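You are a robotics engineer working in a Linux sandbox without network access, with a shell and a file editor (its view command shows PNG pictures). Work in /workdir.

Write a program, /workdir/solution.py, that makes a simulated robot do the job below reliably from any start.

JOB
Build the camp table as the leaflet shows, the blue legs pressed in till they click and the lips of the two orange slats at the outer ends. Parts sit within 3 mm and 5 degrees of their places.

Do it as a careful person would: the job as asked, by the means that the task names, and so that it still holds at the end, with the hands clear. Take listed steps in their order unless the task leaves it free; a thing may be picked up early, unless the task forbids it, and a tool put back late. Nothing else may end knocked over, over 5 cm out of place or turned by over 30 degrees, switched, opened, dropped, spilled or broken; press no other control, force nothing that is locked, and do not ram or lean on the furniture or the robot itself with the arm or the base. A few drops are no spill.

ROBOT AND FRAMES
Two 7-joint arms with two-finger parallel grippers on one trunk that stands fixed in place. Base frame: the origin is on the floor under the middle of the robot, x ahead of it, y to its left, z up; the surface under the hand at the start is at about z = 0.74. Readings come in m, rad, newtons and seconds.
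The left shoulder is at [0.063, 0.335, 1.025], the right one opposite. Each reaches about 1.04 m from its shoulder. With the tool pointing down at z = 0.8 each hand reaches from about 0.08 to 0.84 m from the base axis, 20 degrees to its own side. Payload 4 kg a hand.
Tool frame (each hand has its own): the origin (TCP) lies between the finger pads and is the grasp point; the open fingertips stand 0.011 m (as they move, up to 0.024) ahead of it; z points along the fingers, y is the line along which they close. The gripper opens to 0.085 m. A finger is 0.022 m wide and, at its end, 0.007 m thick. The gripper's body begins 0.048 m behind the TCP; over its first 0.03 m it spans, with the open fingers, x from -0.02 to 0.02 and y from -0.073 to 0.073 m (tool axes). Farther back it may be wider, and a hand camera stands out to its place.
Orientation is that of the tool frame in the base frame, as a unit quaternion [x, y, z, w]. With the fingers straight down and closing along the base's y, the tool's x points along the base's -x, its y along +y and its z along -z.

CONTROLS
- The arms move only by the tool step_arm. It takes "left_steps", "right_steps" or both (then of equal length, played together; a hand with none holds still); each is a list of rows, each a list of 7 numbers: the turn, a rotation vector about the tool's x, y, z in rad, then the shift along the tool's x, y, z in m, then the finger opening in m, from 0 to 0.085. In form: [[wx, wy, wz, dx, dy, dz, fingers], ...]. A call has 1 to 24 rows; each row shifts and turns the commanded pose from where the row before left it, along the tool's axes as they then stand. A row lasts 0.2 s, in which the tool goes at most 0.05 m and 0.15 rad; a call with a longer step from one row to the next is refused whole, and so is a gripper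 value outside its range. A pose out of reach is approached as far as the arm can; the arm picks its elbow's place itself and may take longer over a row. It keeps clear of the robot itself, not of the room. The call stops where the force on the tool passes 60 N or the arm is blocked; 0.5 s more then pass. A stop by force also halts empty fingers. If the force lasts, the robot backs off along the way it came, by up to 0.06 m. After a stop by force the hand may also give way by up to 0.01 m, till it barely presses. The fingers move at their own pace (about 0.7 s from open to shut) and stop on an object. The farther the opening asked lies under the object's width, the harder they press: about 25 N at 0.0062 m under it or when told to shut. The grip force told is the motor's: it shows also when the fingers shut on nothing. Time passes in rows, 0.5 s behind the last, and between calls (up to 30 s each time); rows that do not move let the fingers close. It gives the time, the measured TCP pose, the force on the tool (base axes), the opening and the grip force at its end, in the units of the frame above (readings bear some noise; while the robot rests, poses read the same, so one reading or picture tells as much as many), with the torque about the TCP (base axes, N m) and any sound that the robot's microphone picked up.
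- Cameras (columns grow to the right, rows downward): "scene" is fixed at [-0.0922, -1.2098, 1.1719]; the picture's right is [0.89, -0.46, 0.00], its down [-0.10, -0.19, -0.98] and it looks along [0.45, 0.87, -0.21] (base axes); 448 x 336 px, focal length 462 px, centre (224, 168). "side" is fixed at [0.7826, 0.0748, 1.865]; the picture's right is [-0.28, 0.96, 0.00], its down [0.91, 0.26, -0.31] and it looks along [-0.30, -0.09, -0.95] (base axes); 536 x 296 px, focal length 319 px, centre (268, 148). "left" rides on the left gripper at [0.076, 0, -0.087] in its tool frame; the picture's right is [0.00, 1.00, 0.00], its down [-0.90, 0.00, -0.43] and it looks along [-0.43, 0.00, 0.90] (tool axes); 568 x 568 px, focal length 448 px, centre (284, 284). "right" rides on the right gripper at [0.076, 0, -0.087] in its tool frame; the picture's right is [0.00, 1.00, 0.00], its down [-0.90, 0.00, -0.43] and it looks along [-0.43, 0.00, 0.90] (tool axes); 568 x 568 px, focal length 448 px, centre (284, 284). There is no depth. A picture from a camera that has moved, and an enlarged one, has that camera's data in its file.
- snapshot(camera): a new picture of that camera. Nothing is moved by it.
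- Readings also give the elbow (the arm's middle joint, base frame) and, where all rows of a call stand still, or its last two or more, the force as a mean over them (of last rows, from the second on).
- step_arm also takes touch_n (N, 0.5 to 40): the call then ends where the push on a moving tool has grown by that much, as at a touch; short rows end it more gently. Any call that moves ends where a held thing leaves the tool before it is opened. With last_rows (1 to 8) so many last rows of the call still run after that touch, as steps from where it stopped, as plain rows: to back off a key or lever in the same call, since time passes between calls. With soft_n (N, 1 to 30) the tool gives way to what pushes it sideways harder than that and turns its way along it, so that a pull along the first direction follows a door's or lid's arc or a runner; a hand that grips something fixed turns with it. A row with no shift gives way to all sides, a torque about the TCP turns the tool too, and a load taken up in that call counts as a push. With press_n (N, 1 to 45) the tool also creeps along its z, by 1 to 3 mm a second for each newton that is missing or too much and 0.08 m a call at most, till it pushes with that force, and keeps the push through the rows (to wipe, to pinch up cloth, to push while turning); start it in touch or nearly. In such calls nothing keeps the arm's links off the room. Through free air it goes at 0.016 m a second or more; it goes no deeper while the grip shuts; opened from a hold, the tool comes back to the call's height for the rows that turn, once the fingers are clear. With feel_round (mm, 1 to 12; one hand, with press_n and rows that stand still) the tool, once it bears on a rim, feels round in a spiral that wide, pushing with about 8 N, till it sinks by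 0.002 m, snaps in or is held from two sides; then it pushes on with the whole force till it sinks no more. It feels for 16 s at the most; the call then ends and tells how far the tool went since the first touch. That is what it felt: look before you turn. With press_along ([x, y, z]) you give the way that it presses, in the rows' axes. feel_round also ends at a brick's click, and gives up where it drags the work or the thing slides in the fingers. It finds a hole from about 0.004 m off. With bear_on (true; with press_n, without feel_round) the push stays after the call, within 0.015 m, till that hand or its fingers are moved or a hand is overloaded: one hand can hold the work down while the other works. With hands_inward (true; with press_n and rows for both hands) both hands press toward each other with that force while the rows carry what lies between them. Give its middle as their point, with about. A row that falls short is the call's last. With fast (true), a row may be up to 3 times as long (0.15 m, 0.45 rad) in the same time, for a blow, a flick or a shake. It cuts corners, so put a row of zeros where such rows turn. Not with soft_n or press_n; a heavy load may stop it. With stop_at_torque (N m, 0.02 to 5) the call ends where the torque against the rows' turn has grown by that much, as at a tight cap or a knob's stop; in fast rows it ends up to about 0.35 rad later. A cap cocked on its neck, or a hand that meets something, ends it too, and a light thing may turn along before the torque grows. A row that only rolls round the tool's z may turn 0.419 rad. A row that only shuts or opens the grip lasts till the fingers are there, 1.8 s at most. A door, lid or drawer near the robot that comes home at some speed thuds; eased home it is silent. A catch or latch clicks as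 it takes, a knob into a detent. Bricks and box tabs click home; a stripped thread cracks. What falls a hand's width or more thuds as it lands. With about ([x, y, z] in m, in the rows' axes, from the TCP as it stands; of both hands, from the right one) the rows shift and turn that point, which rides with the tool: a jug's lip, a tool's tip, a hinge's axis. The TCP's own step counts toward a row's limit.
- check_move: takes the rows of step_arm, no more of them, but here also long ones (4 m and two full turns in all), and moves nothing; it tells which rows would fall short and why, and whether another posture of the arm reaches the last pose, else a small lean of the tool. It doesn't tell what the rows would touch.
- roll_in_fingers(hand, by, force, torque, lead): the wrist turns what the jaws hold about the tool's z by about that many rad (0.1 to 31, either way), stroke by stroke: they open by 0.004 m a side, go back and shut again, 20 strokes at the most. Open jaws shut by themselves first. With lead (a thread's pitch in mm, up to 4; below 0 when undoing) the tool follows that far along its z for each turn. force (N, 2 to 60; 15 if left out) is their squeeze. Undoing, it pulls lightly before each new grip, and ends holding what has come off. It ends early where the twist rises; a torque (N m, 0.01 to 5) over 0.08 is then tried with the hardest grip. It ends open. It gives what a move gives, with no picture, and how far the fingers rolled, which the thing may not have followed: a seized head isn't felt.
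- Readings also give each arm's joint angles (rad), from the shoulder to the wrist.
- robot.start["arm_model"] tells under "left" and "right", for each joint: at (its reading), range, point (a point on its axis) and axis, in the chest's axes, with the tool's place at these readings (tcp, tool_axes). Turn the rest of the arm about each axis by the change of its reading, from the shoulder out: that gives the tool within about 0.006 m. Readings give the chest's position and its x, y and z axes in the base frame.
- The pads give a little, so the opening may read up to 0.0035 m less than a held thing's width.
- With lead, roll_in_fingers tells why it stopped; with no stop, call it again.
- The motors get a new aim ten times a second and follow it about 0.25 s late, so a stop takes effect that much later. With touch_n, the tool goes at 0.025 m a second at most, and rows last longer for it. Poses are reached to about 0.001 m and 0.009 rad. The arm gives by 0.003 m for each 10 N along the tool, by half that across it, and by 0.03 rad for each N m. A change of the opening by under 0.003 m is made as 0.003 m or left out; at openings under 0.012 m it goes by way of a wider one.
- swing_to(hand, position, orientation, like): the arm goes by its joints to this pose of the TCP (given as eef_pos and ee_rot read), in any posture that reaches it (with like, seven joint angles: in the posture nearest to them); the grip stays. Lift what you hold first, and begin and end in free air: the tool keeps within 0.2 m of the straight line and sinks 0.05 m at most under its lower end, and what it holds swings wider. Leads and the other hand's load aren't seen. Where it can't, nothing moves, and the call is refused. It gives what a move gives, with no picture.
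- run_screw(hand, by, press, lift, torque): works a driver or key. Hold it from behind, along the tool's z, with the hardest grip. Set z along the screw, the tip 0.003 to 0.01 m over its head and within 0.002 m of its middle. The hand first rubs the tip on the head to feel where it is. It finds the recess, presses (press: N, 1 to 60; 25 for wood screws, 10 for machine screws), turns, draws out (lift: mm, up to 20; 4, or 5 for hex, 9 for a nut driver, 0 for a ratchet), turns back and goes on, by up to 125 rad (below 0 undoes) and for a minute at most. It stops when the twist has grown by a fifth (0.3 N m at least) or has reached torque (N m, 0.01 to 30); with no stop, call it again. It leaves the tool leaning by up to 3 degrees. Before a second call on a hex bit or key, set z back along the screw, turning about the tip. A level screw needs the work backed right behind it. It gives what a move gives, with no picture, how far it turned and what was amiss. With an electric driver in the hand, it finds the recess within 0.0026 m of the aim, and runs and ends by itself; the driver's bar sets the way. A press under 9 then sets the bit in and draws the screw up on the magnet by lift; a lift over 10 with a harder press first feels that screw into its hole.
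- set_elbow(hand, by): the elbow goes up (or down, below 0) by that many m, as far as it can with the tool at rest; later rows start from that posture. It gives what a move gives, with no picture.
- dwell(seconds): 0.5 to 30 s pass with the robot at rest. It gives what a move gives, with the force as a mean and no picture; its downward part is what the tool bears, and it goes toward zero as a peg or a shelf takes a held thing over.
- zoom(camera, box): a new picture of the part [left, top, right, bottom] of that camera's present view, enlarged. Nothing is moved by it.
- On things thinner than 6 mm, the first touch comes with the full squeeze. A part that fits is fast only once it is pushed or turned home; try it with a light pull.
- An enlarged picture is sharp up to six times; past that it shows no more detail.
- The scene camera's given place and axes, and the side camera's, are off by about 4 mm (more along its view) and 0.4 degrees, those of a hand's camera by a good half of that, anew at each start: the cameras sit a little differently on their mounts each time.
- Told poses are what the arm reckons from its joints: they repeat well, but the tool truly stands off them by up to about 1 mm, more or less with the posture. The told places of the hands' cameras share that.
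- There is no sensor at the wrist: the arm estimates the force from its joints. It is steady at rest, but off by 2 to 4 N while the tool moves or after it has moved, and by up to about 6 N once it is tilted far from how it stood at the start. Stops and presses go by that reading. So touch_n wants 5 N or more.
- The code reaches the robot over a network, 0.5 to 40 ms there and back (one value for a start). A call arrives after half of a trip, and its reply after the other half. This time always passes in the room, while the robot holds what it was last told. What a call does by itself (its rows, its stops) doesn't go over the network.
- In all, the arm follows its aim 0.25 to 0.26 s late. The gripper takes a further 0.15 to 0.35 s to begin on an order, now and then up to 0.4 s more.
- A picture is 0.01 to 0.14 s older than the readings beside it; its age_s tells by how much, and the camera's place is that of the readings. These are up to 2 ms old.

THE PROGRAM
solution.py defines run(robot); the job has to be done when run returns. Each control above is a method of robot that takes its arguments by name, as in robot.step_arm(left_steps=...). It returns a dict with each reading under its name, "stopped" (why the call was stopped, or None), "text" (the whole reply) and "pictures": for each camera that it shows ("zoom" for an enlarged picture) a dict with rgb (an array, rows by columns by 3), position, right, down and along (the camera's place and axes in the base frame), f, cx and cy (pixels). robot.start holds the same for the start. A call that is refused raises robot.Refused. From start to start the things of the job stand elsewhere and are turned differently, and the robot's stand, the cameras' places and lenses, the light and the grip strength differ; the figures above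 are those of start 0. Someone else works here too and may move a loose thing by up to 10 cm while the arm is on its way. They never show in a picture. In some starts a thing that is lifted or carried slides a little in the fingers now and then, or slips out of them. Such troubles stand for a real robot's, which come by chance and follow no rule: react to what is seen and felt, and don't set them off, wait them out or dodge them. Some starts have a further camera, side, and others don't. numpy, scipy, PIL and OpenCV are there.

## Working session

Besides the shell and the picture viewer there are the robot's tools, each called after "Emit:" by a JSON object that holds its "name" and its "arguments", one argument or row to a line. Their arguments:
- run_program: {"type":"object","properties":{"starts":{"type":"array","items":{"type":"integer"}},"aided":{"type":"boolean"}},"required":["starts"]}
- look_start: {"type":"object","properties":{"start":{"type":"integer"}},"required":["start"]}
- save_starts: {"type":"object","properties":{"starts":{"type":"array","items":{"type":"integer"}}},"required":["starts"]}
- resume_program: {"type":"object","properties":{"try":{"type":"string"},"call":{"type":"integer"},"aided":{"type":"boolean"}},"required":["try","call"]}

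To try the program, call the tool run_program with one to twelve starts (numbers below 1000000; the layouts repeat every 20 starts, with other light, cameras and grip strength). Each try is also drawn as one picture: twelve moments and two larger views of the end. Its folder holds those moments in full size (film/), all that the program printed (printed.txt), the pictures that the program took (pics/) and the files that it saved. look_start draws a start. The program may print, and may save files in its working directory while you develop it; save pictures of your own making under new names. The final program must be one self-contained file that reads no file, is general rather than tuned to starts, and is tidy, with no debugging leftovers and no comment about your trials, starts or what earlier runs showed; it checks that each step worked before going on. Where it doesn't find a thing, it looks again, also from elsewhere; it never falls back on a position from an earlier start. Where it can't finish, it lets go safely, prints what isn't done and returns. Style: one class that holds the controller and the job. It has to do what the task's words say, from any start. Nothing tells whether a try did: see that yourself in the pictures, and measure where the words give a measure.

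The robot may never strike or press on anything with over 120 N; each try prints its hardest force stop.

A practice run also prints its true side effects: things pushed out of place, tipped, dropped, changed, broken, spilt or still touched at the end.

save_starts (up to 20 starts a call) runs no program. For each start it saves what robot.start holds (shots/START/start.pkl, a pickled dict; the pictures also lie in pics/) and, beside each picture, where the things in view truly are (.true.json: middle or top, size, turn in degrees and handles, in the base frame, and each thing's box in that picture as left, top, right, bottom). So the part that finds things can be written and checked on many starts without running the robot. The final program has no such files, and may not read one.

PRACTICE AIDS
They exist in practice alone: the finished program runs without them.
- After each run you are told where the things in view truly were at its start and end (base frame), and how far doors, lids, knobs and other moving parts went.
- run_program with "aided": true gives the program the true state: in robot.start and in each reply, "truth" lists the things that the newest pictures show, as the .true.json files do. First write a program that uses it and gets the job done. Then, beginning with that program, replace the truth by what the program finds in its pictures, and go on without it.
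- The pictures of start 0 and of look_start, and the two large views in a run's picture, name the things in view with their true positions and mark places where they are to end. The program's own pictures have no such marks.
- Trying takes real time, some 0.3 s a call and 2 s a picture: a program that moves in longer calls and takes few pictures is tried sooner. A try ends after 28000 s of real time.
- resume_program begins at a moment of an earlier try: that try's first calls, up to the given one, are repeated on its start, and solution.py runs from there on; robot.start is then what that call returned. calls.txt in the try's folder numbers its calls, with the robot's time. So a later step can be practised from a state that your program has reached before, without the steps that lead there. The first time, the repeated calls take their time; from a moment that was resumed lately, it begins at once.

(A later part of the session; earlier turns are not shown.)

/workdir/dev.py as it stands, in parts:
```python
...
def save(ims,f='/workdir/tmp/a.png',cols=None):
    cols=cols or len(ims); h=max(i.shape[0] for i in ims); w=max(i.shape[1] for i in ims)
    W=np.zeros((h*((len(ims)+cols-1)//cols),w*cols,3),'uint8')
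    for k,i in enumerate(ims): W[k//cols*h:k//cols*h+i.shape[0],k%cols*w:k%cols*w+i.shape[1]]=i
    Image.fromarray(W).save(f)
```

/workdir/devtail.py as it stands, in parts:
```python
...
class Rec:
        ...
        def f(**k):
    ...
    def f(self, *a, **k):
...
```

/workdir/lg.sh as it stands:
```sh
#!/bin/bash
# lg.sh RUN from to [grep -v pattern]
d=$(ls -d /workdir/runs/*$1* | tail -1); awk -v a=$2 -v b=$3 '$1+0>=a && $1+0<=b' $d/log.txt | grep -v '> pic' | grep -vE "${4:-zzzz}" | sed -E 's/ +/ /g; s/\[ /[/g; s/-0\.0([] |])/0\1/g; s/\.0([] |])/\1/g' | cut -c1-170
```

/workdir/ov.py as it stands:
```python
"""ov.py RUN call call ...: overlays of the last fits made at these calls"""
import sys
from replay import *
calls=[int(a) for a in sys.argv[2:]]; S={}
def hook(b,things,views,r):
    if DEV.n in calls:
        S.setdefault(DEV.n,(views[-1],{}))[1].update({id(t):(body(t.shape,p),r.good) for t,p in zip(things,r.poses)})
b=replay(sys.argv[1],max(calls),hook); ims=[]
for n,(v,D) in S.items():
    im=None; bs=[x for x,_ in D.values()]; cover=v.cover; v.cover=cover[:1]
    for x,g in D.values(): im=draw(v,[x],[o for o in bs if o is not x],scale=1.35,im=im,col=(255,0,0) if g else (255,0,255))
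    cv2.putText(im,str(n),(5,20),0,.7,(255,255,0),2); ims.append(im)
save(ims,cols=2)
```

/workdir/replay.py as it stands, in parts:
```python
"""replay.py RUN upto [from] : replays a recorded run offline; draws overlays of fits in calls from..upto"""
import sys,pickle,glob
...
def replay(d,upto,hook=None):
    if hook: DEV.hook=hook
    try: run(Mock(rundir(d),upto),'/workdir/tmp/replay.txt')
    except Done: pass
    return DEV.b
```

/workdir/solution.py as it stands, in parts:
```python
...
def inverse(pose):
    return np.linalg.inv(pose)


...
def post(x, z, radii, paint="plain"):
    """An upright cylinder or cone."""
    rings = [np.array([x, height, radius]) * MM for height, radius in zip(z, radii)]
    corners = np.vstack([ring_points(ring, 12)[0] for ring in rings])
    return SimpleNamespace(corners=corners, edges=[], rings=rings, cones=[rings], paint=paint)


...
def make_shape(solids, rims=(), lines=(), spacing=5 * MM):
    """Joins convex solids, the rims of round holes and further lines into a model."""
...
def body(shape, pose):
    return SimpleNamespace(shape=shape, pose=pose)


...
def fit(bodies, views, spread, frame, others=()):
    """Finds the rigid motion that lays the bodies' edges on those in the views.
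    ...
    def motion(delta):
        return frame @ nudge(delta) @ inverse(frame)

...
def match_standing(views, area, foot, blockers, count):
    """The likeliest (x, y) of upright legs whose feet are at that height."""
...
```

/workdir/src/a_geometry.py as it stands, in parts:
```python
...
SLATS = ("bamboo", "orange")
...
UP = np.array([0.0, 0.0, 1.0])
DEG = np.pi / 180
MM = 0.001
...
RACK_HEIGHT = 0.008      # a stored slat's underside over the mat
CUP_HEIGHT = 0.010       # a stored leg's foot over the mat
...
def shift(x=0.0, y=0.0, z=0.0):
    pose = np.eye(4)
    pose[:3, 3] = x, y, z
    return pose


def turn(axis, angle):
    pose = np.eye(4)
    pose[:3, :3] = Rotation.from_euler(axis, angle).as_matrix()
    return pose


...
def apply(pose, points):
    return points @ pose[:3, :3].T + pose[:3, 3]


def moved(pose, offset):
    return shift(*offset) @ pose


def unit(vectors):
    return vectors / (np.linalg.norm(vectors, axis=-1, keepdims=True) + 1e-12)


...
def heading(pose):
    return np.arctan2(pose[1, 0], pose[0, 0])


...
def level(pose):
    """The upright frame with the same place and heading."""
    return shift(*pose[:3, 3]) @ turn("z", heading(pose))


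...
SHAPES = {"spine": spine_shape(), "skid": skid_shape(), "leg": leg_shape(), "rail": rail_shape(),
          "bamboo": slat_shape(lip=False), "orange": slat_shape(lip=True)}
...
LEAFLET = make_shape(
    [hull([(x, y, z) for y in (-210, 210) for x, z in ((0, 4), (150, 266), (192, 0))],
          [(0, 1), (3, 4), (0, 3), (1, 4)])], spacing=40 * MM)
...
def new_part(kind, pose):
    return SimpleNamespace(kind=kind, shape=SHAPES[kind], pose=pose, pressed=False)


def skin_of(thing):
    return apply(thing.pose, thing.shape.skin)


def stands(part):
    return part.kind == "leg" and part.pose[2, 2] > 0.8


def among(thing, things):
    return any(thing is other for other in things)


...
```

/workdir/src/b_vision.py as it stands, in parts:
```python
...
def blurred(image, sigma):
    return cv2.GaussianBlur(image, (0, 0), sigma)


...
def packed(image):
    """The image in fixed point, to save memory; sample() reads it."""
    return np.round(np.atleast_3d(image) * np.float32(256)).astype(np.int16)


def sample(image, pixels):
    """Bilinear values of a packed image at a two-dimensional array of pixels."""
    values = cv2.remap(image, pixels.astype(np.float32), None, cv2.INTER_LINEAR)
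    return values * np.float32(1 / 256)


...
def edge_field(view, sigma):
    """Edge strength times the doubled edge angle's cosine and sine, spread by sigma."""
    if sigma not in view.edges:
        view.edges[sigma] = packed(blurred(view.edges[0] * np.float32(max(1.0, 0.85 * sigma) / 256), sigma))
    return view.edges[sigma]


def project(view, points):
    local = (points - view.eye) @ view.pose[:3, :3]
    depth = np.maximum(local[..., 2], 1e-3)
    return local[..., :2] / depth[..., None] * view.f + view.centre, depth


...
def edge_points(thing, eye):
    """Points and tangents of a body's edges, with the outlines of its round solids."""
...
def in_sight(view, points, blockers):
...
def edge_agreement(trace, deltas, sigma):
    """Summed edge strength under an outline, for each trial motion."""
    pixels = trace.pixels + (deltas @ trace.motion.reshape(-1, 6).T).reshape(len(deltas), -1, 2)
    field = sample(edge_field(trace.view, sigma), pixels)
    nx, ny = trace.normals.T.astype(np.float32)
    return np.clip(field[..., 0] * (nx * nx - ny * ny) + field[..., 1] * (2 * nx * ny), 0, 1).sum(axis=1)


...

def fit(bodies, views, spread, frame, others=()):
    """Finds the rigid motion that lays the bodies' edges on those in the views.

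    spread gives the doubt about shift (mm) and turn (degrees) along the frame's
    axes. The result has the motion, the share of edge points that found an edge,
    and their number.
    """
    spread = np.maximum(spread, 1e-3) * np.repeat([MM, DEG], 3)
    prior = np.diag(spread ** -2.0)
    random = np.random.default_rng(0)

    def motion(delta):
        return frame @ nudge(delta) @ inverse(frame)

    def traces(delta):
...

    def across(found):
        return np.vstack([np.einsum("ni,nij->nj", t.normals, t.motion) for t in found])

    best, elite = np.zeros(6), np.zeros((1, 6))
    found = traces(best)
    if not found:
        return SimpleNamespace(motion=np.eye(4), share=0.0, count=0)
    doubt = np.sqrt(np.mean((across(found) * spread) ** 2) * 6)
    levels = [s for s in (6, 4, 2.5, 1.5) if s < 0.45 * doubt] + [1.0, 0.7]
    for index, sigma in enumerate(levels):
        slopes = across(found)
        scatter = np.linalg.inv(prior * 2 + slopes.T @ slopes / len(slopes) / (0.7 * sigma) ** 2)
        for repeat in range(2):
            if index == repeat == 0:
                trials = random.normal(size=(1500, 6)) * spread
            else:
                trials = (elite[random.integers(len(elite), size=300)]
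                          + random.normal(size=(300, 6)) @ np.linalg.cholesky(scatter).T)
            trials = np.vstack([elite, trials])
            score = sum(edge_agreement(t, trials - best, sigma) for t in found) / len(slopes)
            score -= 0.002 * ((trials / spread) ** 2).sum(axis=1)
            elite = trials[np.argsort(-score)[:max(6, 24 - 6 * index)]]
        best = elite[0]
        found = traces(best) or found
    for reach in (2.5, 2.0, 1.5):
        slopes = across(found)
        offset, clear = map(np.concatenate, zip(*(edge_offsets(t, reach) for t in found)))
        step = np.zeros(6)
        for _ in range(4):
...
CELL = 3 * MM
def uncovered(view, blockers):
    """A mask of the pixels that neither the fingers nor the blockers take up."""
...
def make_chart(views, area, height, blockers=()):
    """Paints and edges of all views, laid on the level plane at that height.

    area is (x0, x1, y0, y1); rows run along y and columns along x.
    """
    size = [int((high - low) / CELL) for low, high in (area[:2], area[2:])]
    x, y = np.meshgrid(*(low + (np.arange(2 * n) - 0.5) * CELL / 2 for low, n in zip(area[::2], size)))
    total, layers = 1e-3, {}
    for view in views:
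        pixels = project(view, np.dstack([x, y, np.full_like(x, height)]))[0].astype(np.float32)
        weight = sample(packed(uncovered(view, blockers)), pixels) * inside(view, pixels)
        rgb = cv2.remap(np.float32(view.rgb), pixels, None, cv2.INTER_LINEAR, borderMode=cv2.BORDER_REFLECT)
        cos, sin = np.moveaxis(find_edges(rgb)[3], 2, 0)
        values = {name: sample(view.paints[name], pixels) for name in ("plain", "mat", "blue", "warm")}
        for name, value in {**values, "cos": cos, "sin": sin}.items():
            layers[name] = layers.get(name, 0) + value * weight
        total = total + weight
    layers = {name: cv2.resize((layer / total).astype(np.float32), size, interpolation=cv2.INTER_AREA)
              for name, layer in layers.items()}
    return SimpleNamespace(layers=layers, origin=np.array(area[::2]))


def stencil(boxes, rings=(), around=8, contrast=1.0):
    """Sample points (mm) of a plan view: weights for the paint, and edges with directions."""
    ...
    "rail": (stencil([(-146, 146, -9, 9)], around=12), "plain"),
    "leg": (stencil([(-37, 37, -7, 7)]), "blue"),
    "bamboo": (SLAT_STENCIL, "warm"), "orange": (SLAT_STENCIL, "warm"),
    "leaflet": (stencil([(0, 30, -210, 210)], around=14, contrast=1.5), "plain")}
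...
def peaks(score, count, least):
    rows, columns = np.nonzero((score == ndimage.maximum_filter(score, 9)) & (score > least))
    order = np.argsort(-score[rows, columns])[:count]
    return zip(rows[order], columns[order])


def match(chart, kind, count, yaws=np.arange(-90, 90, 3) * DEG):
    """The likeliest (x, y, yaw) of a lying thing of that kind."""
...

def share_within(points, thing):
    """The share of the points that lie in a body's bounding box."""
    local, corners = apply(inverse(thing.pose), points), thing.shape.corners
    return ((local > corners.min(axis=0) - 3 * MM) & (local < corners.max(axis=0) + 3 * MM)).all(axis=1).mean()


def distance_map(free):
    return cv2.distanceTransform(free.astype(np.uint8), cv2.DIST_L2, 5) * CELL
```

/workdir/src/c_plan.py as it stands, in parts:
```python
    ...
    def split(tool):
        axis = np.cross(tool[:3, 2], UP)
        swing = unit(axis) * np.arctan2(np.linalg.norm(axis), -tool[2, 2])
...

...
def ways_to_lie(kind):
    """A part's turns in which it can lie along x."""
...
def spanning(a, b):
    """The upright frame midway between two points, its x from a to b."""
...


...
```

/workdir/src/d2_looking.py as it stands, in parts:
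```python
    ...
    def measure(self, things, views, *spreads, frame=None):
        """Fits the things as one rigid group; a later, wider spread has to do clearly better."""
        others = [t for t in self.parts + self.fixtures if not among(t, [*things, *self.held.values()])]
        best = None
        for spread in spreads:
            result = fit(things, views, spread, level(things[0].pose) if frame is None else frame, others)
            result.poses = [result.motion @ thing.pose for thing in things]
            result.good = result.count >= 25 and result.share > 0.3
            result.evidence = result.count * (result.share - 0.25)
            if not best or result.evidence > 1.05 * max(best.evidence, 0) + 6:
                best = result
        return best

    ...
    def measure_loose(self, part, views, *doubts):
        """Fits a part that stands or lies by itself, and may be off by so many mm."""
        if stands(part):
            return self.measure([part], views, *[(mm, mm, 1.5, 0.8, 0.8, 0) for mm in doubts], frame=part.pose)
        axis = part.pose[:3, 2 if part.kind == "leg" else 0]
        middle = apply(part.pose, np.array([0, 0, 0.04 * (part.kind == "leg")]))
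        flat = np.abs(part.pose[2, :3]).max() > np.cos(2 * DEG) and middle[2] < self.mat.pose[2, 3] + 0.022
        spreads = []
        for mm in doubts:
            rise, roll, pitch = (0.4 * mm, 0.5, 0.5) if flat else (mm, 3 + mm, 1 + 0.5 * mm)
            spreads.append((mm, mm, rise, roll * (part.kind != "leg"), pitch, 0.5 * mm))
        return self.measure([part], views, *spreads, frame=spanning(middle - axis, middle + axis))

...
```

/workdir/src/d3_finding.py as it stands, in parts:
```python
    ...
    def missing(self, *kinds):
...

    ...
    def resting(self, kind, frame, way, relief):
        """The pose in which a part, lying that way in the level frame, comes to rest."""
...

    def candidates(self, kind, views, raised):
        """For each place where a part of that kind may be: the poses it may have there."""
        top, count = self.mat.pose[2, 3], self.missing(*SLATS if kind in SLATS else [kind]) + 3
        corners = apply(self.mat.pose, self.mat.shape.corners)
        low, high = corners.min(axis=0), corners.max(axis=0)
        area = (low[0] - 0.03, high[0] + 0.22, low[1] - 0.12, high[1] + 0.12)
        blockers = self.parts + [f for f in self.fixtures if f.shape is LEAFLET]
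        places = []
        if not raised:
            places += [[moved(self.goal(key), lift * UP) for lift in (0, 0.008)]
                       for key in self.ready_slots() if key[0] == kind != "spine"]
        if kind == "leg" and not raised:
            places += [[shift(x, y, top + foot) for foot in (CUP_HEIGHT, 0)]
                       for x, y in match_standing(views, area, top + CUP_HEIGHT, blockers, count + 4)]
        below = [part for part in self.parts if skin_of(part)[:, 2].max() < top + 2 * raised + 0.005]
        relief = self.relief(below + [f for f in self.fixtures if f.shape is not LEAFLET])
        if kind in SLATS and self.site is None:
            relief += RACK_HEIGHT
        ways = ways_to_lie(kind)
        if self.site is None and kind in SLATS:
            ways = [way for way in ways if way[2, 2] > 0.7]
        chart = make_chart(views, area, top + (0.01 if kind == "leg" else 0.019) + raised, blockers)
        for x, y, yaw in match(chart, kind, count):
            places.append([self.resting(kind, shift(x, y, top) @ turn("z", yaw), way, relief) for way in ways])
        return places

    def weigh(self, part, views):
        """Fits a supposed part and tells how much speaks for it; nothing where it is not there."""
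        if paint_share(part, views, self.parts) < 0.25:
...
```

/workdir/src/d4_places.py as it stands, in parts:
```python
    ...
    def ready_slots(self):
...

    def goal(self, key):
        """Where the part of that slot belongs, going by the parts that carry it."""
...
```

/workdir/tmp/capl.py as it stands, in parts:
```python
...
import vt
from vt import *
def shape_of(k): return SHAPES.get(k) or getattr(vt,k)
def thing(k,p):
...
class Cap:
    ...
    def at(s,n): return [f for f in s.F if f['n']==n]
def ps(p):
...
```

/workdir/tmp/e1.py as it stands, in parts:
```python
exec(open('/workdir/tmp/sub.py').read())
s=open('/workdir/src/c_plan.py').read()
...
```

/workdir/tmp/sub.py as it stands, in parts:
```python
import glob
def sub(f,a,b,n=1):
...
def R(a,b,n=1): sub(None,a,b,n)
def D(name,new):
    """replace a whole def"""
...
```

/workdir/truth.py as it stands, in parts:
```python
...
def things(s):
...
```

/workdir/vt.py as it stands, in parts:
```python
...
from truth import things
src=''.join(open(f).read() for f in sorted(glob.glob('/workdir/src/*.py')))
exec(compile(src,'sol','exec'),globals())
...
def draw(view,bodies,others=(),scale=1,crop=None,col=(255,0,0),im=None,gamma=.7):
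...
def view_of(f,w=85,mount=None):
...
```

```bash
cd /workdir && cp old/src_018/b_vision.py src/b_vision.py && cat > tmp/e2.py <<'E'
exec(open('/workdir/tmp/sub.py').read())
R('''.mean()



def distance_map''','''.mean()


def distance_map''')
R('''def share_within(''','''def match_fallen(views, area, floor, known, count):
    """The likeliest middles and directions of the blue bodies of legs that lie or lean anywhere."""
    maps = [packed(blurred(view.paints["blue"][..., 0] * uncovered(view, known) / np.float32(256), 2.5))
            for view in views]
    masks = [packed(uncovered(view, known)) for view in views]

    def blueness(points, weigh):
        return sum(weigh(view) * (sample(blue, pixels) - 0.3 * sample(mask, pixels))
                   for view, blue, mask in zip(views, maps, masks) for pixels in project(view, points)[:1])

    def seen_length(view):
        return np.linalg.norm(np.cross(trials[:, 3:], unit(trials[:, :3] - view.eye)), axis=1)[:, None]

    x, y = np.meshgrid(np.arange(*area[:2], CELL), np.arange(*area[2:], CELL))
    heights = np.arange(0.0, 0.15, 0.01)
    volume = np.array([blueness(np.dstack([x, y, np.full_like(x, floor + z)]), lambda _: 1 - z) for z in heights])
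    random, along, found = np.random.default_rng(0), np.linspace(-0.035, 0.035, 11)[:, None], []
    for cell in peaks(volume.max(axis=0), count, 0.4):
        elite = np.array([[x[cell], y[cell], floor + heights[np.argmax(volume[:, *cell])], 0, 0, 0]])
        for scatter in (1, 0.5, 0.3, 0.2, 0.1, 0.05):
            trials = elite[random.integers(len(elite), size=1500)]
            trials += scatter * random.normal(size=trials.shape) * np.repeat([0.012, 0.7], 3)
            trials[:, 3:] = unit(trials[:, 3:])
            points = trials[:, None, :3] + along * trials[:, None, 3:]
            low = points[..., 2].min(axis=1) - floor
            score = blueness(points, seen_length).mean(axis=1) - 2 * low + 50 * np.minimum(low + 0.01, 0)
            elite = trials[np.argsort(-score)[:int(5 + 40 * scatter)]]
        if all(np.linalg.norm(elite[0, :3] - middle) > 0.01 for middle, _ in found):
            found.append((elite[0, :3], elite[0, 3:]))
    return found


def share_within(''')
E
python tmp/e2.py; cat tmp/c1.txt tmp/c2.txt; tail -1 tmp/replay.txt; ls tmp/cap*
```

```text
 626  fill (rail,-1) t=329 clock=803
tmp/cap.py
tmp/capl.py
```

```bash
cd /workdir && cat > tmp/t.py <<'E'
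from capl import *
import time
def files(run):
    d=sorted(glob.glob('/workdir/runs/*%s*'%run))[-1]
    F=sorted([f for f in glob.glob(d+'/pics/*.png') if '/000_' not in f],key=lambda f:int(f.split('/')[-1].split('_')[0]))
    return dict(zip([int(l.split()[0]) for l in open(d+'/calls.txt') if 'snapshot' in l],F))
M=files('018_start69')
known=[new_part('leg',shift(*p)) for p in ((.2995,.1668,.759),(.4392,.1646,.759),(.269,-.3387,.765))]
for calls in ([453,456,459,462],[453,456,459,462,465,468,471,474],[477,480,483,486,489,493,496,499,502,505],[477],[477,480]):
    V=[view_of(M[c]) for c in calls]; t=time.time()
    F=match_fallen(V,(.2,.9,-.65,.65),.755,known,4)
    print(len(V),'%.1fs'%(time.time()-t))
    for m,d in F: print('   ',(m*1000).round(1),(d*np.sign(d[2])).round(2))
p=shift(.4311,-.0694,.760)@turn('z',12.2*DEG)@turn('y',71.5*DEG); print(apply(p,.037*UP),p[:3,2])
E
cd tmp; timeout 500 python t.py
```

```text
4 0.8s
    [469.7 -70.1 760.3] [0.98 0.12 0.15]
8 1.0s
    [469.2 -70.8 769.4] [0.96 0.04 0.27]
    [304.8 174.1 789.8] [0.03 0.   1.  ]
10 1.4s
    [467.7 -70.  768.8] [0.97 0.07 0.22]
    [798.3 -24.7 902.5] [-0.15  0.04  0.99]
    [811.3 -27.2 869.8] [-0.14  0.03  0.99]
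1 0.2s
    [472.4 -60.9 750.3] [0.98 0.15 0.15]
2 0.4s
    [469.7 -67.4 762.2] [0.99 0.14 0.09]
[ 0.465 -0.062  0.772] [0.927 0.2   0.317]
```

```bash
cd /workdir && cat > tmp/e3.py <<'E'
exec(open('/workdir/tmp/sub.py').read())
D('candidates','''
    def candidates(self, kind, views, raised):
        """For each place where a part of that kind may be: the poses it may have there."""
        top, count = self.mat.pose[2, 3], self.missing(*SLATS if kind in SLATS else [kind]) + 3
        corners = apply(self.mat.pose, self.mat.shape.corners)
        low, high = corners.min(axis=0), corners.max(axis=0)
        area = (low[0] - 0.03, high[0] + 0.22, low[1] - 0.12, high[1] + 0.12)
        blockers = self.parts + [f for f in self.fixtures if f.shape is LEAFLET]
        below = [part for part in self.parts if skin_of(part)[:, 2].max() < top + 2 * raised + 0.005]
        relief = self.relief(below + [f for f in self.fixtures if f.shape is not LEAFLET])
        ways = ways_to_lie(kind)
        if kind in SLATS and self.site is None:
            relief, ways = relief + RACK_HEIGHT, [way for way in ways if way[2, 2] > 0.7]
        places = [[moved(self.goal(key), lift * UP) for lift in (0, 0.008)]
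                  for key in self.ready_slots() if key[0] == kind != "spine" and not raised]
        if kind != "leg":
            for x, y, yaw in match(make_chart(views, area, top + 0.019 + raised, blockers), kind, count):
                places.append([self.resting(kind, shift(x, y, top) @ turn("z", yaw), way, relief) for way in ways])
        elif not raised:
            for x, y in match_standing(views, area, top + CUP_HEIGHT, blockers, count + 4):
                places.append([shift(x, y, top + foot) for foot in (CUP_HEIGHT, 0)])
            known = [thing for thing in blockers if thing.shape in (LEAFLET, SHAPES["leg"])]
            for middle, axis in match_fallen(views, area, top, known, count) if self.site is not None else ():
                frame = spanning(middle - axis, middle + axis)
                places.append([frame @ turn("y", -np.arcsin(axis[2])) @ way for way in ways]
                              + [self.resting(kind, frame, way, relief) for way in ways])
        return places
''')
R('''    "leg": (stencil([(-37, 37, -7, 7)]), "blue"),
''','')
R('''for name in ("plain", "mat", "blue", "warm")}''','''for name in ("plain", "mat", "warm")}''')
R('''thing.shape in (LEAFLET, SHAPES["leg"])]''','''among(thing.shape, (LEAFLET, SHAPES["leg"]))]''')
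R('''            rise, roll, pitch = (0.4 * mm, 0.5, 0.5) if flat else (mm, 3 + mm, 1 + 0.5 * mm)
            spreads.append((mm, mm, rise, roll * (part.kind != "leg"), pitch, 0.5 * mm))''','''            yaw = mm * (1.0 if part.kind == "leg" else 0.5)
            rise, roll, pitch = (0.4 * mm, 0.5, 0.5) if flat else (mm, 3 + mm, 1 + yaw)
            spreads.append((mm, mm, rise, roll * (part.kind != "leg"), pitch, yaw))''')
E
python tmp/e3.py; sleep 400; cat tmp/c1.txt tmp/c2.txt; tail -1 tmp/replay.txt; ls tmp/cap*
```

```text
setback: the skid left the right hand
setback: the leg does not go in
setback: the leg does not go in
setback: the leg left the right hand
setback: no loose leg is found
setback: no loose leg is found
setback: the left hand missed the leg
setback: the rail does not go in
diverged at 946 step_arm dwell
461 228
diverged at 74 step_arm dwell
16 18
setback: the rail does not go in
setback: the rail does not go in
setback: the rail does not go in
setback: the rail does not go in
352 166
diverged at 73 step_arm dwell
16 18
  74  END t=30
tmp/cap.py
tmp/cap_018_start69.pkl
tmp/cap_018_start70.pkl
tmp/cap_018_start71.pkl
tmp/cap_018_start72.pkl
tmp/capl.py
```

```bash
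cd /workdir && python - <<'E'
s=open('vt.py').read()
s=s.replace("""src=''.join(open(f).read() for f in sorted(glob.glob('/workdir/src/*.py')))""","""import os
src=open(os.environ['SRC']).read().split('# ---- dev only')[0] if os.environ.get('SRC') else ''.join(open(f).read() for f in sorted(glob.glob('/workdir/src/*.py')))""")
open('vt.py','w').write(s)
s=open('replay.py').read()
s=s.replace("""from vt import *
""","""import os
if not os.environ.get('NEW') and len(sys.argv)>1 and glob.glob('/workdir/runs/*%s*'%sys.argv[1]): os.environ['SRC']=sorted(glob.glob('/workdir/runs/*%s*'%sys.argv[1]))[-1]+'/solution.py'
from vt import *
""")
s=s.replace("'/workdir/tmp/replay.txt'","'/workdir/tmp/replay_%s.txt'%d")
open('replay.py','w').write(s)
E
(python tmp/cap.py 018_start70; python tmp/cap.py 018_start72) > tmp/c1.txt 2>&1 &
cat > tmp/t.py <<'E'
from capl import *
def legshape(k):
    return make_shape([post(0, (0, 74), (7, 7), "blue"), post(0, (74, 80), (7.5, 7.5)),
                       post(0, (80, 92), (5, 5)), post(0, (92, 97), (5, 2.8))],[(0,0,7)]*k+[(0,74,7.5)]*(k//2))
C=Cap('018_start69'); prev=0
for f in C.F:
    if f['held'] and f['things'][0][0]=='leg':
        fi=f['n']-prev>25; prev=f['n']
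        if not fi and f['n'] not in (827,): continue
        V=C.views(f); print(f['n'])
        for k in (0,3):
            for sp in f['spreads']:
                b=body(legshape(k),f['things'][0][1]); r=fit([b],V,sp,f['frame'],[thing(*o) for o in f['others']])
                print('  ',k,ps(inverse(b.pose)@r.motion@b.pose),r.count,'%.2f %.1f'%(r.share,r.count*(r.share-.25)),end='')
            print()
E
cd tmp; python t.py
```

```text
183
   0 [-0.9 0.1 1.8|0.1 0.1 -0.0] 225 0.44 43.5   0 [-0.9 0.1 1.9|0.1 0.2 -0.0] 225 0.45 44.1
   3 [-0.9 0.1 2.0|0.1 0.3 -0.0] 290 0.46 60.9   3 [12.7 -1.9 2.1|-1.2 -9.5 -0.1] 266 0.43 48.1
219
   0 [-7.4 0.2 0.3|-0.1 3.4 0.0] 221 0.38 28.9   0 [-10.3 0.5 3.8|0.2 7.1 -0.0] 226 0.42 39.3
   3 [-1.0 -0.2 1.8|-0.2 0.3 0.0] 289 0.40 42.8   3 [13.1 0.2 1.2|-0.1 -10.6 -0.0] 274 0.36 30.6
406
   0 [-4.1 0.2 0.7|0.0 2.2 -0.0] 224 0.37 28.0   0 [0.9 -0.5 1.0|-0.3 -0.7 -0.0] 226 0.36 24.1
   3 [0.8 -0.1 0.9|-0.1 -0.7 -0.0] 290 0.38 38.8   3 [14.1 -1.5 1.5|-1.0 -10.1 -0.1] 269 0.40 41.5
547
   0 [-1.0 0.3 0.5|0.3 0.3 -0.0] 221 0.46 47.1   0 [-1.0 0.3 0.5|0.3 0.3 -0.0] 221 0.46 46.9
   3 [-1.0 0.3 0.5|0.2 0.3 -0.0] 286 0.50 71.0   3 [18.2 -0.8 2.2|-0.5 -12.8 -0.1] 265 0.36 28.4
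805
   0 [0.5 -0.1 -1.0|-0.2 0.2 0.0] 200 0.60 69.7   0 [0.5 -0.2 -1.0|-0.3 0.3 0.1] 200 0.60 69.7
   3 [0.8 -0.2 -1.0|-0.3 -0.0 0.0] 267 0.59 90.3   3 [0.8 -0.3 -1.0|-0.3 -0.0 0.0] 267 0.59 90.8
827
   0 [-3.8 0.3 -0.0|0.2 3.3 0.1] 202 0.60 71.6   0 [-4.4 0.3 0.1|0.3 4.1 0.1] 205 0.62 75.0
   3 [-3.5 0.1 -0.1|0.1 3.0 0.0] 269 0.61 95.8   3 [-4.2 0.3 0.0|0.2 3.9 0.1] 274 0.60 97.1
```

```bash
cd /workdir && cat > tmp/e4.py <<'E'
exec(open('/workdir/tmp/sub.py').read())
D('outline','''
def trace_of(view, points, frame):
    """The points' pixels, and how these move with the points and with the frame."""
    pixels, depth = project(view, points)
    axes = view.pose[:3, :3].T
    lens = (view.f * axes[None, :2] - (pixels - view.centre)[:, :, None] * axes[2]) / depth[:, None, None]
    lever = points - frame[:3, 3]
    motion = np.stack([np.broadcast_to(a, lever.shape) for a in frame[:3, :3].T]
                      + [np.cross(a, lever) for a in frame[:3, :3].T], axis=2)
    return SimpleNamespace(view=view, pixels=pixels, lens=lens, motion=lens @ motion)


def outline(view, bodies, others, frame):
    """The trace of the bodies' visible edges, with their normals in the picture."""
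    points, tangents = map(np.vstack, zip(*(edge_points(b, view.eye) for b in bodies)))
    seen = in_sight(view, points, [*bodies, *others, *view.cover])
    seen &= np.linalg.norm(np.cross(unit(points - view.eye), tangents), axis=1) > 0.25
    trace = trace_of(view, points[seen], frame)
    trace.normals = unit(np.einsum("nij,nj->ni", trace.lens, tangents[seen]))[:, ::-1] * (1, -1)
    return trace


def blue_ends(view, leg, others, frame):
    """A trace across the two ends of a leg's blue body; its signs tell where it should be blue."""
    heights = np.r_[-22.5:23:3, 60.5:82:3] * MM
    facing = unit(apply(inverse(leg.pose), view.eye) * (1, 1, 0))
    points = apply(leg.pose, 0.007 * facing + np.outer(heights, UP))
    trace = trace_of(view, points, frame)
    trace.signs = np.where((heights > 0) & (heights < 0.074), 1, -1) * in_sight(view, points, [*others, *view.cover])
    return trace


def trial_pixels(trace, deltas):
    return trace.pixels + (deltas @ trace.motion.reshape(-1, 6).T).reshape(len(deltas), -1, 2)
''')
R('''    pixels = trace.pixels + (deltas @ trace.motion.reshape(-1, 6).T).reshape(len(deltas), -1, 2)
    field = sample(edge_field(trace.view, sigma), pixels)''','''    field = sample(edge_field(trace.view, sigma), trial_pixels(trace, deltas))''')
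R('''def fit(bodies, views, spread, frame, others=()):''','''def fit(bodies, views, spread, frame, others=(), bare_leg=False):''')
R('''    axes. The result has the motion, the share of edge points that found an edge,
    and their number.
''','''    axes. A bare leg is also held to its blue colour. The result has the motion,
    the share of edge points that found an edge, and their number.
''')
R('''    doubt = np.sqrt(''','''    ends = [blue_ends(view, bodies[0], others, frame) for view in views if bare_leg]
    doubt = np.sqrt(''')
R('''            score -= 0.002 *''','''            score += 0.04 / len(views) * sum(sample(t.view.paints["blue"], trial_pixels(t, trials)) @ t.signs
                                             for t in ends)
            score -= 0.002 *''')
R('''        best = None
        for spread in spreads:
            result = fit(things, views, spread, level(things[0].pose) if frame is None else frame, others)''','''        frame = level(things[0].pose) if frame is None else frame
        bare_leg = things[0].kind == "leg" and (among(things[0], self.held.values()) or not stands(things[0]))
        best = None
        for spread in spreads:
            result = fit(things, views, spread, frame, others, bare_leg)''')
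E
python tmp/e4.py; cat > tmp/t.py <<'E'
from capl import *
def legshape(k):
    return make_shape([post(0, (0, 74), (7, 7), "blue"), post(0, (74, 80), (7.5, 7.5)),
                       post(0, (80, 92), (5, 5)), post(0, (92, 97), (5, 2.8))],[(0,0,7)]*k+[(0,74,7.5)]*(k//2))
for run in ('018_start69','018_start71'):
  C=Cap(run); prev=0
  for f in C.F:
    if f['held'] and f['things'][0][0]=='leg':
        fi=f['n']-prev>25; prev=f['n']
        if not fi and f['n'] not in (827,): continue
        V=C.views(f); print(f['n'])
        for k in (0,2):
          for off in (np.eye(4),shift(0,0,.006)):
            for sp in f['spreads']:
                b=body(legshape(k),f['things'][0][1]@off); r=fit([b],V,sp,f['frame'],[thing(*o) for o in f['others']],True)
                p=inverse(f['things'][0][1])@r.motion@b.pose
                print('  ',k,'[%5.1f %5.1f %5.1f] %5.1f'%(p[0,3]*1e3,p[2,3]*1e3,np.degrees(p[0,2]),r.count*(r.share-.25)),end='')
          print()
E
cd tmp; python t.py
```

```text
183
   0 [ -0.9   1.8   0.1]  43.5   0 [ -0.9   2.0   0.2]  43.7   0 [ -0.7   2.4   0.5]  41.9   0 [ -0.8   2.0   0.3]  43.9
   2 [ -0.9   2.0   0.3]  55.3   2 [ -0.8   2.1   0.3]  55.7   2 [ -0.6   2.4   0.5]  55.8   2 [ -0.8   2.2   0.4]  55.5
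219
   0 [ -1.0   1.3  -0.0]  29.7   0 [ -1.0   1.9   0.4]  28.2   0 [ -0.8   2.9   0.9]  27.6   0 [ -1.0   2.1   0.5]  28.4
   2 [ -1.0   1.8   0.3]  38.2   2 [ -1.1   1.5   0.2]  34.9   2 [ -0.5   2.9   0.7]  38.3   2 [ -0.7   2.5   0.5]  40.6
406
   0 [  0.8   0.9  -0.7]  24.1   0 [  1.0   1.1  -0.7]  23.0   0 [  1.4   2.7   0.2]  25.2   0 [  1.1   1.3  -0.6]  24.2
   2 [  0.9   1.0  -0.6]  33.6   2 [  1.0   1.3  -0.5]  34.4   2 [  1.4   2.2  -0.2]  32.1   2 [  1.0   1.4  -0.5]  33.0
547
   0 [ -1.0   0.5   0.3]  47.0   0 [ -1.0   0.5   0.3]  47.0   0 [ -0.7   1.1   0.7]  44.9   0 [ -1.0   0.5   0.3]  47.1
   2 [ -1.0   0.5   0.3]  63.8   2 [ -1.0   0.5   0.3]  63.7   2 [ -0.7   1.0   0.6]  63.0   2 [ -1.0   0.5   0.3]  63.5
805
   0 [  0.5  -1.0   0.1]  69.5   0 [  0.3  -0.9   0.7]  70.4   0 [ -0.0  -0.9   1.1]  70.5   0 [  0.4  -0.9   0.5]  69.5
   2 [  0.6  -1.0   0.1]  83.8   2 [  0.6  -0.9   0.2]  83.5   2 [  0.2  -0.9   0.8]  83.7   2 [  0.5  -0.9   0.4]  83.3
827
   0 [ -3.6  -0.1   3.2]  70.3   0 [ -4.6   0.1   4.3]  74.5   0 [ -4.3   0.0   3.8]  74.3   0 [ -4.6   0.1   4.3]  74.4
   2 [ -3.7  -0.1   3.2]  88.0   2 [ -4.3   0.0   4.0]  91.3   2 [ -4.1   0.0   3.7]  91.1   2 [ -4.4   0.1   4.1]  91.3
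144
   0 [  0.1   0.1  -0.2]  72.4   0 [  0.1   0.1  -0.2]  72.5   0 [  0.1   1.0   0.2]  68.9   0 [  0.1   0.2  -0.1]  72.2
   2 [  0.0   0.2  -0.1]  88.0   2 [  0.0   0.3  -0.1]  89.5   2 [  0.1   0.9   0.2]  87.2   2 [  0.1   0.3  -0.1]  88.8
179
   0 [ -0.2   0.0  -0.1]  55.0   0 [ -0.1   0.1  -0.1]  54.8   0 [  0.1   0.6   0.3]  52.3   0 [ -0.1   0.1  -0.1]  55.1
   2 [ -0.0   0.2   0.0]  64.0   2 [ -0.1   0.2   0.0]  65.0   2 [  0.1   0.6   0.3]  63.3   2 [ -0.0   0.3   0.1]  64.7
216
   0 [ -0.4   0.4  -0.2]  48.9   0 [ -0.3   0.5  -0.2]  49.6   0 [ -0.1   1.1   0.3]  49.1   0 [ -0.3   0.6  -0.1]  49.3
   2 [ -0.4   0.6  -0.0]  65.1   2 [ -0.4   0.6  -0.0]  65.1   2 [ -0.2   1.0   0.2]  66.0   2 [ -0.4   0.7   0.0]  65.2
252
   0 [ -0.6   0.8   0.3]  56.3   0 [ -0.6   0.9   0.3]  56.5   0 [ -0.4   1.4   0.7]  54.0   0 [ -0.6   0.9   0.4]  54.3
   2 [ -0.5   1.0   0.5]  73.9   2 [ -0.5   1.1   0.5]  75.4   2 [ -0.3   1.5   0.7]  74.5   2 [ -0.5   1.1   0.5]  74.3
```

```bash
cd /workdir && cat tmp/c1.txt; cat > tmp/t.py <<'E'
from capl import *
import sys
def tops(things,poses): return np.array([apply(p,.09*UP) for (k,_),p in zip(things,poses) if k=='leg'])
for run,lo,hi in (('018_start71',275,400),('018_start69',849,946)):
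  C=Cap(run); ref=None; print(run)
  for f in C.F:
    if lo<f['n']<hi and len(f['things'])>=7:
        V=C.views(f)
        if ref is None: ref=f['poses'][:7]; T0=tops(f['things'][:7],ref); print('ref',ps(ref[0]),len(V))
        dz=np.array([0,0,.7668-ref[0][2,3]])
        print(f['n'],len(V),end=' ')
        for rise in (1.2,0):
            B=[thing(k,moved(p,dz)) for (k,_),p in zip(f['things'],ref)]
            r=fit(B,V,(3,3,rise,0,0,1.2),level(B[0].pose),[thing(*o) for o in f['others']])
            T=tops(f['things'][:7],[r.motion@b.pose for b in B])
            print(((T-T0-dz).mean(0)*1000).round(1),'yaw %.2f s%.2f n%d'%(np.degrees(heading(r.motion)),r.share,r.count),end='   ')
        print()
E
cd tmp; python t.py
```

```text
018_start71
ref [551.3 61.3 766.8|0.0 -0.0 90.2] 4
286 4 [ 0. -0.  0.] yaw 0.01 s0.52 n7072   [ 0. -0.  0.] yaw 0.01 s0.53 n7072   
310 4 [ 0.   2.9 -0.5] yaw 0.05 s0.51 n7139   [ 0.   2.9 -0. ] yaw 0.06 s0.51 n7133   
326 1 [-0.2  4.1 -1. ] yaw 0.17 s0.53 n973   [-0.4  3.4 -0. ] yaw 0.26 s0.52 n967   
331 2 [-0.1  4.3 -1.1] yaw 0.17 s0.52 n1822   [-0.4  3.6 -0. ] yaw 0.25 s0.51 n1810   
334 2 [-0.1  4.1 -0.9] yaw 0.19 s0.52 n1819   [-0.3  3.5 -0. ] yaw 0.24 s0.51 n1809   
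342 1 [-0.2  4.  -0.9] yaw 0.21 s0.52 n958   [-0.4  3.4 -0. ] yaw 0.30 s0.51 n955   
347 2 [-0.1  4.  -0.8] yaw 0.23 s0.51 n1808   [-0.5  3.6 -0. ] yaw 0.17 s0.50 n1796   
350 2 [-0.1  4.  -0.7] yaw 0.23 s0.52 n1795   [-0.3  3.6 -0. ] yaw 0.29 s0.51 n1786   
358 1 [-0.3  3.5 -0.5] yaw 0.37 s0.51 n969   [-0.4  3.2 -0. ] yaw 0.38 s0.50 n965   
363 2 [-0.3  3.8 -0.4] yaw 0.30 s0.50 n1811   [-0.4  3.4 -0. ] yaw 0.36 s0.50 n1806   
366 2 [-0.2  3.7 -0.6] yaw 0.32 s0.50 n1809   [-0.4  3.3 -0. ] yaw 0.33 s0.50 n1795   
376 1 [ 0.8  3.5 -1.3] yaw 0.57 s0.50 n967   [ 0.5  2.8 -0. ] yaw 0.64 s0.49 n961   
381 2 [ 0.9  3.8 -2. ] yaw 0.55 s0.51 n1811   [ 0.4  2.8 -0. ] yaw 0.62 s0.50 n1795   
384 2 [ 0.7  3.5 -1.2] yaw 0.55 s0.51 n1799   [ 0.5  2.8 -0. ] yaw 0.64 s0.50 n1787   
392 1 [ 1.   2.9 -1.5] yaw 0.75 s0.52 n973   [ 0.6  2.  -0. ] yaw 0.82 s0.51 n965   
397 2 [ 1.2  3.2 -1.5] yaw 0.75 s0.52 n1816   [ 0.8  2.4 -0. ] yaw 0.80 s0.50 n1800   
018_start69
ref [366.4 62.1 764.3|0.0 0.0 88.3] 4
861 4 [-0.  -0.  -2.5] yaw -0.01 s0.51 n6711   [ 0.2 -0.8 -0. ] yaw -0.04 s0.47 n6692   
888 4 [-0.5 -3.4 -1.1] yaw 0.14 s0.39 n6711   [-0.4 -3.6 -0. ] yaw 0.13 s0.39 n6697   
901 1 [ 2.  -4.7 -1.6] yaw 0.23 s0.47 n983   [ 1.6 -4.2 -0. ] yaw 0.22 s0.45 n965   
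906 2 [ 2.  -4.4 -1. ] yaw 0.21 s0.48 n1746   [ 1.7 -4.2 -0. ] yaw 0.22 s0.47 n1729   
909 2 [ 2.  -4.2 -1.1] yaw 0.21 s0.47 n1748   [ 1.7 -4.2 -0. ] yaw 0.21 s0.46 n1727   
917 1 [ 2.4 -5.  -2.2] yaw 0.60 s0.48 n919   [ 1.9 -4.2 -0. ] yaw 0.55 s0.45 n896   
922 2 [ 2.4 -5.  -2. ] yaw 0.58 s0.49 n1690   [ 1.9 -4.7 -0. ] yaw 0.54 s0.45 n1651   
925 2 [ 2.4 -4.9 -2.2] yaw 0.59 s0.48 n1683   [ 1.8 -4.1 -0. ] yaw 0.54 s0.45 n1654   
933 1 [ 2.8 -5.  -1.9] yaw 0.85 s0.47 n922   [ 2.3 -4.5 -0. ] yaw 0.77 s0.45 n903   
938 2 [ 2.8 -5.  -1.8] yaw 0.83 s0.48 n1689   [ 2.3 -4.4 -0. ] yaw 0.75 s0.45 n1662   
```

```bash
cd /workdir && ./lg.sh 018_start71 308 400 'sfit|fit spine\+6' | grep -E 'fit skid|feed|F \[[^]]*[0-9][0-9]\.|fit rail' | cut -c1-120 | head -70
```

```text
 310 fit skid+2 v4 [550.3 169.6 767.5|0 0 0.2] d [-0.2 0.1 0. ] 0.1 n2529 s0.57 
 310 fit skid+2 v4 [551.8 -40.7 767.5|0 0 0] d [0.2 -0.2 0. ] 0.3 n2624 s0.55 
 314 fit rail v1 [713.6 55.1 763.9|1 -0.1 -89.9] d [0.4 0.5 -0.6] 0.3 n466 s0.66 
 317 fit rail v1 [713.5 55.1 764.2|0.6 -0.1 -89.9] d [-0.2 -0.1 0.3] 0.4 n446 s0.62 
 317 fit rail v2 [713.5 55.2 764.3|0.4 0 -89.9] d [-0. 0.1 0. ] 0.3 n914 s0.64 
 317 fit rail v2 [713.4 55.2 764.3|0.2 0 -89.9] d [-0. 0. 0.] 0.1 n914 s0.64 
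 317 fit rail v2 [713.4 56.3 764.5|90.2 -0.1 -89.9] d [-0.1 1.2 0.2] 0.2 n709 s0.26 BAD
 317 fit rail v2 [713.4 56 764.5|-179.7 0 -89.9] d [-0. 0.8 0.2] 0 n210 s0.81 
 317 fit rail v2 [706.6 54.6 763.8|-89 0 -89.9] d [-6.9 -0.6 -0.5] 0.6 n1002 s0.27 BAD
 326 fit rail v1 [480.7 63.1 896.8|0 0 90.8] d [-0. -0.1 0. ] 0.2 n334 s0.58 
 326 fit skid+2 v1 [552.6 -39.4 765|0 0 0.3] d [0. 0. 0.] 0 n0 s0.00 BAD
 326 fit skid+2 v1 [550 170.6 765|0 0 0.8] d [0.1 -0.3 -0. ] 0.3 n525 s0.51 
 331 fit rail v1 [481.3 64.3 869.5|-0.1 0 90.8] d [0. -0. 0.] 0.1 n334 s0.58 
 331 fit skid+2 v2 [552.7 -39.1 764.6|0 0 0.3] d [0. 0. 0.] 0 n0 s0.00 BAD
 331 fit skid+2 v2 [550.1 170.8 764.6|0 0 0.7] d [-0.1 -0.1 -0. ] 0.1 n925 s0.48 
 334 fit rail v1 [481.1 64.9 868.8|-0.1 0 90.8] d [0. -0. 0.] 0 n334 s0.58 
 334 fit skid+2 v2 [552.8 -39.1 764.6|0 0 0.3] d [0. 0. 0.] 0 n0 s0.00 BAD
 334 fit skid+2 v2 [550.2 170.9 764.6|0 0 0.7] d [-0. 0. -0.] 0 n926 s0.49 
 334 feed left [-0. -0. -1000.] 0.013 0.01 
 336 feed = True
 338 fit rail v1 [481.5 64.8 848.7|0 -0.2 90.8] d [0. 0. 0.] 0.1 n332 s0.58 
 342 fit rail v1 [481.3 64.2 894|-0.1 -0.1 90.8] d [-0. -0. -0.] 0.1 n332 s0.58 
 342 fit skid+2 v1 [552.5 -39.7 765.8|0 0 0.4] d [0. 0. 0.] 0 n0 s0.00 BAD
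 342 fit skid+2 v1 [550 170.3 765.8|0 0 1.2] d [0.4 0. 0. ] 0.4 n511 s0.51 
 347 fit rail v1 [481.4 63.1 870.4|-0.1 -0.1 90.8] d [0. -0. 0.] 0 n332 s0.58 
 347 fit skid+2 v2 [553 -39.2 764.7|0 0 0.3] d [0. 0. 0.] 0 n0 s0.00 BAD
 347 fit skid+2 v2 [551.2 169 764.7|0 0 3.3] d [0.6 -1.8 0. ] 2.2 n942 s0.47 
 350 fit rail v1 [482.1 62.5 868.8|-0.1 -0.1 90.8] d [0. -0. 0.] 0 n332 s0.58 
 350 fit skid+2 v2 [552.9 -39.3 765|0 0 0.3] d [0. 0. 0.] 0 n0 s0.00 BAD
 350 fit skid+2 v2 [551 168.6 765|0 0 3.5] d [0. -0.2 0. ] 0.2 n928 s0.48 
 350 feed left [-0. -0. -1000.] 0.013 0.01 
 352 feed = True
 354 fit rail v1 [481.8 62.7 848.8|0 -0.2 90.9] d [-0. 0. 0.] 0 n332 s0.58 
 358 fit rail v1 [481.7 61.3 894.7|0 -0.1 90.8] d [-0. 0. -0.] 0 n332 s0.58 
 358 fit skid+2 v1 [552.8 -40.1 765.7|0 0 0.5] d [0. 0. 0.] 0 n0 s0.00 BAD
 358 fit skid+2 v1 [550.8 167.5 765.7|0 0 4.3] d [0.3 -0.4 0. ] 0.6 n533 s0.49 
 363 fit rail v1 [481.5 60.3 870.8|0 -0.1 90.8] d [0. -0. 0.] 0 n332 s0.59 
 363 fit skid+2 v2 [553.1 -39.7 765.5|0 0 0.5] d [0. 0. 0.] 0 n0 s0.00 BAD
 363 fit skid+2 v2 [550.9 167.9 765.5|0 0 4.2] d [-0. 0.1 0. ] 0.1 n936 s0.49 
 366 fit rail v1 [482.3 60.8 869.3|-0.1 -0.1 90.9] d [0. 0. -0.] 0 n332 s0.58 
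 366 fit skid+2 v2 [553.3 -39.7 765.2|0 0 0.5] d [0. 0. 0.] 0 n0 s0.00 BAD
 366 fit skid+2 v2 [551.1 168 765.2|0 0 4.2] d [0.1 0. 0. ] 0 n929 s0.49 
 366 feed left [-0. -0. -1000.] 0.013 0.01 
 368 feed = True
 370 fit rail v1 [482.4 61 848.8|0 -0.3 90.9] d [0. 0. -0.] 0 n332 s0.58 
 376 fit rail v1 [481.3 60.8 893.9|0.3 0.3 90.8] d [-0. -0. -0.] 0 n332 s0.58 
 376 fit skid+2 v1 [554 -40.7 766.2|0 0 0.7] d [0. 0. 0.] 0 n0 s0.00 BAD
 376 fit skid+2 v1 [551.2 166.7 766.2|0 0 4.7] d [0.1 -0.2 0. ] 0.3 n510 s0.51 
 381 fit rail v1 [481.7 60 869.4|0.3 0.3 90.8] d [0. 0. 0.] 0 n332 s0.58 
 381 fit skid+2 v2 [554 -40.3 765.4|0 0 0.7] d [0. 0. 0.] 0 n0 s0.00 BAD
 381 fit skid+2 v2 [551.4 167.4 765.4|0 0 4.6] d [0.1 0.2 0. ] 0.1 n911 s0.50 
 384 fit rail v1 [483.2 60.3 869.3|0.5 0.4 90.9] d [-0. 0.2 -0. ] 0.2 n332 s0.58 
 384 fit skid+2 v2 [554.1 -40.2 765.2|0 0 0.7] d [0. 0. 0.] 0 n0 s0.00 BAD
 384 fit skid+2 v2 [551.6 167.6 765.2|0 0 4.6] d [0. 0.2 0. ] 0.1 n901 s0.50 
 384 feed left [-0. -0. -1000.] 0.013 0.01 
 386 feed = True
 388 fit rail v1 [482.9 60.3 848.9|0.5 -0.2 90.9] d [-0. -0. 0.] 0.1 n333 s0.57 
 392 fit rail v1 [482.3 60.8 894.3|0.3 0 90.9] d [-0. 0.2 -0.1] 0.1 n333 s0.57 
 392 fit skid+2 v1 [554.4 -41.3 766|0 0 0.9] d [0. 0. 0.] 0 n0 s0.00 BAD
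 392 fit skid+2 v1 [551.4 166.3 766|0 0 5.2] d [0.2 -0.2 0. ] 0.5 n535 s0.50 
 397 fit rail v1 [482.5 59 870.6|0.3 0 90.9] d [0. -0.1 0.1] 0 n333 s0.57 
 397 fit skid+2 v2 [554.6 -40.8 765.7|0 0 0.9] d [0. 0. 0.] 0 n0 s0.00 BAD
 397 fit skid+2 v2 [551.7 166.9 765.7|0 0 5.1] d [-0. 0.1 0. ] 0.1 n929 s0.49 
 400 fit rail v1 [482.3 59 869|0.3 0.1 90.9] d [-0. -0. 0.] 0.1 n333 s0.57 
 400 fit skid+2 v2 [554.6 -40.7 765.2|0 0 0.9] d [0. 0. 0.] 0 n0 s0.00 BAD
 400 fit skid+2 v2 [551.8 167.1 765.2|0 0 5.1] d [0.1 0.1 0. ] 0 n926 s0.49 
```

```bash
cd /workdir && cat > tmp/t.py <<'E'
from capl import *
C=Cap('018_start71'); ims=[]
for n in (334,347):
    f=[f for f in C.at(n) if len(f['things'])==3][-1]; V=C.views(f)
    for v in V:
        B=[thing(k,p) for (k,_),p in zip(f['things'],f['poses'])]
        im=draw(v,B,[thing(*o) for o in f['others']],scale=1.3); cv2.putText(im,str(n),(5,20),0,.7,(255,255,0),2); ims.append(im[:560])
save(ims,cols=2)
E
cd tmp; python t.py
```

```text
(no output)
```

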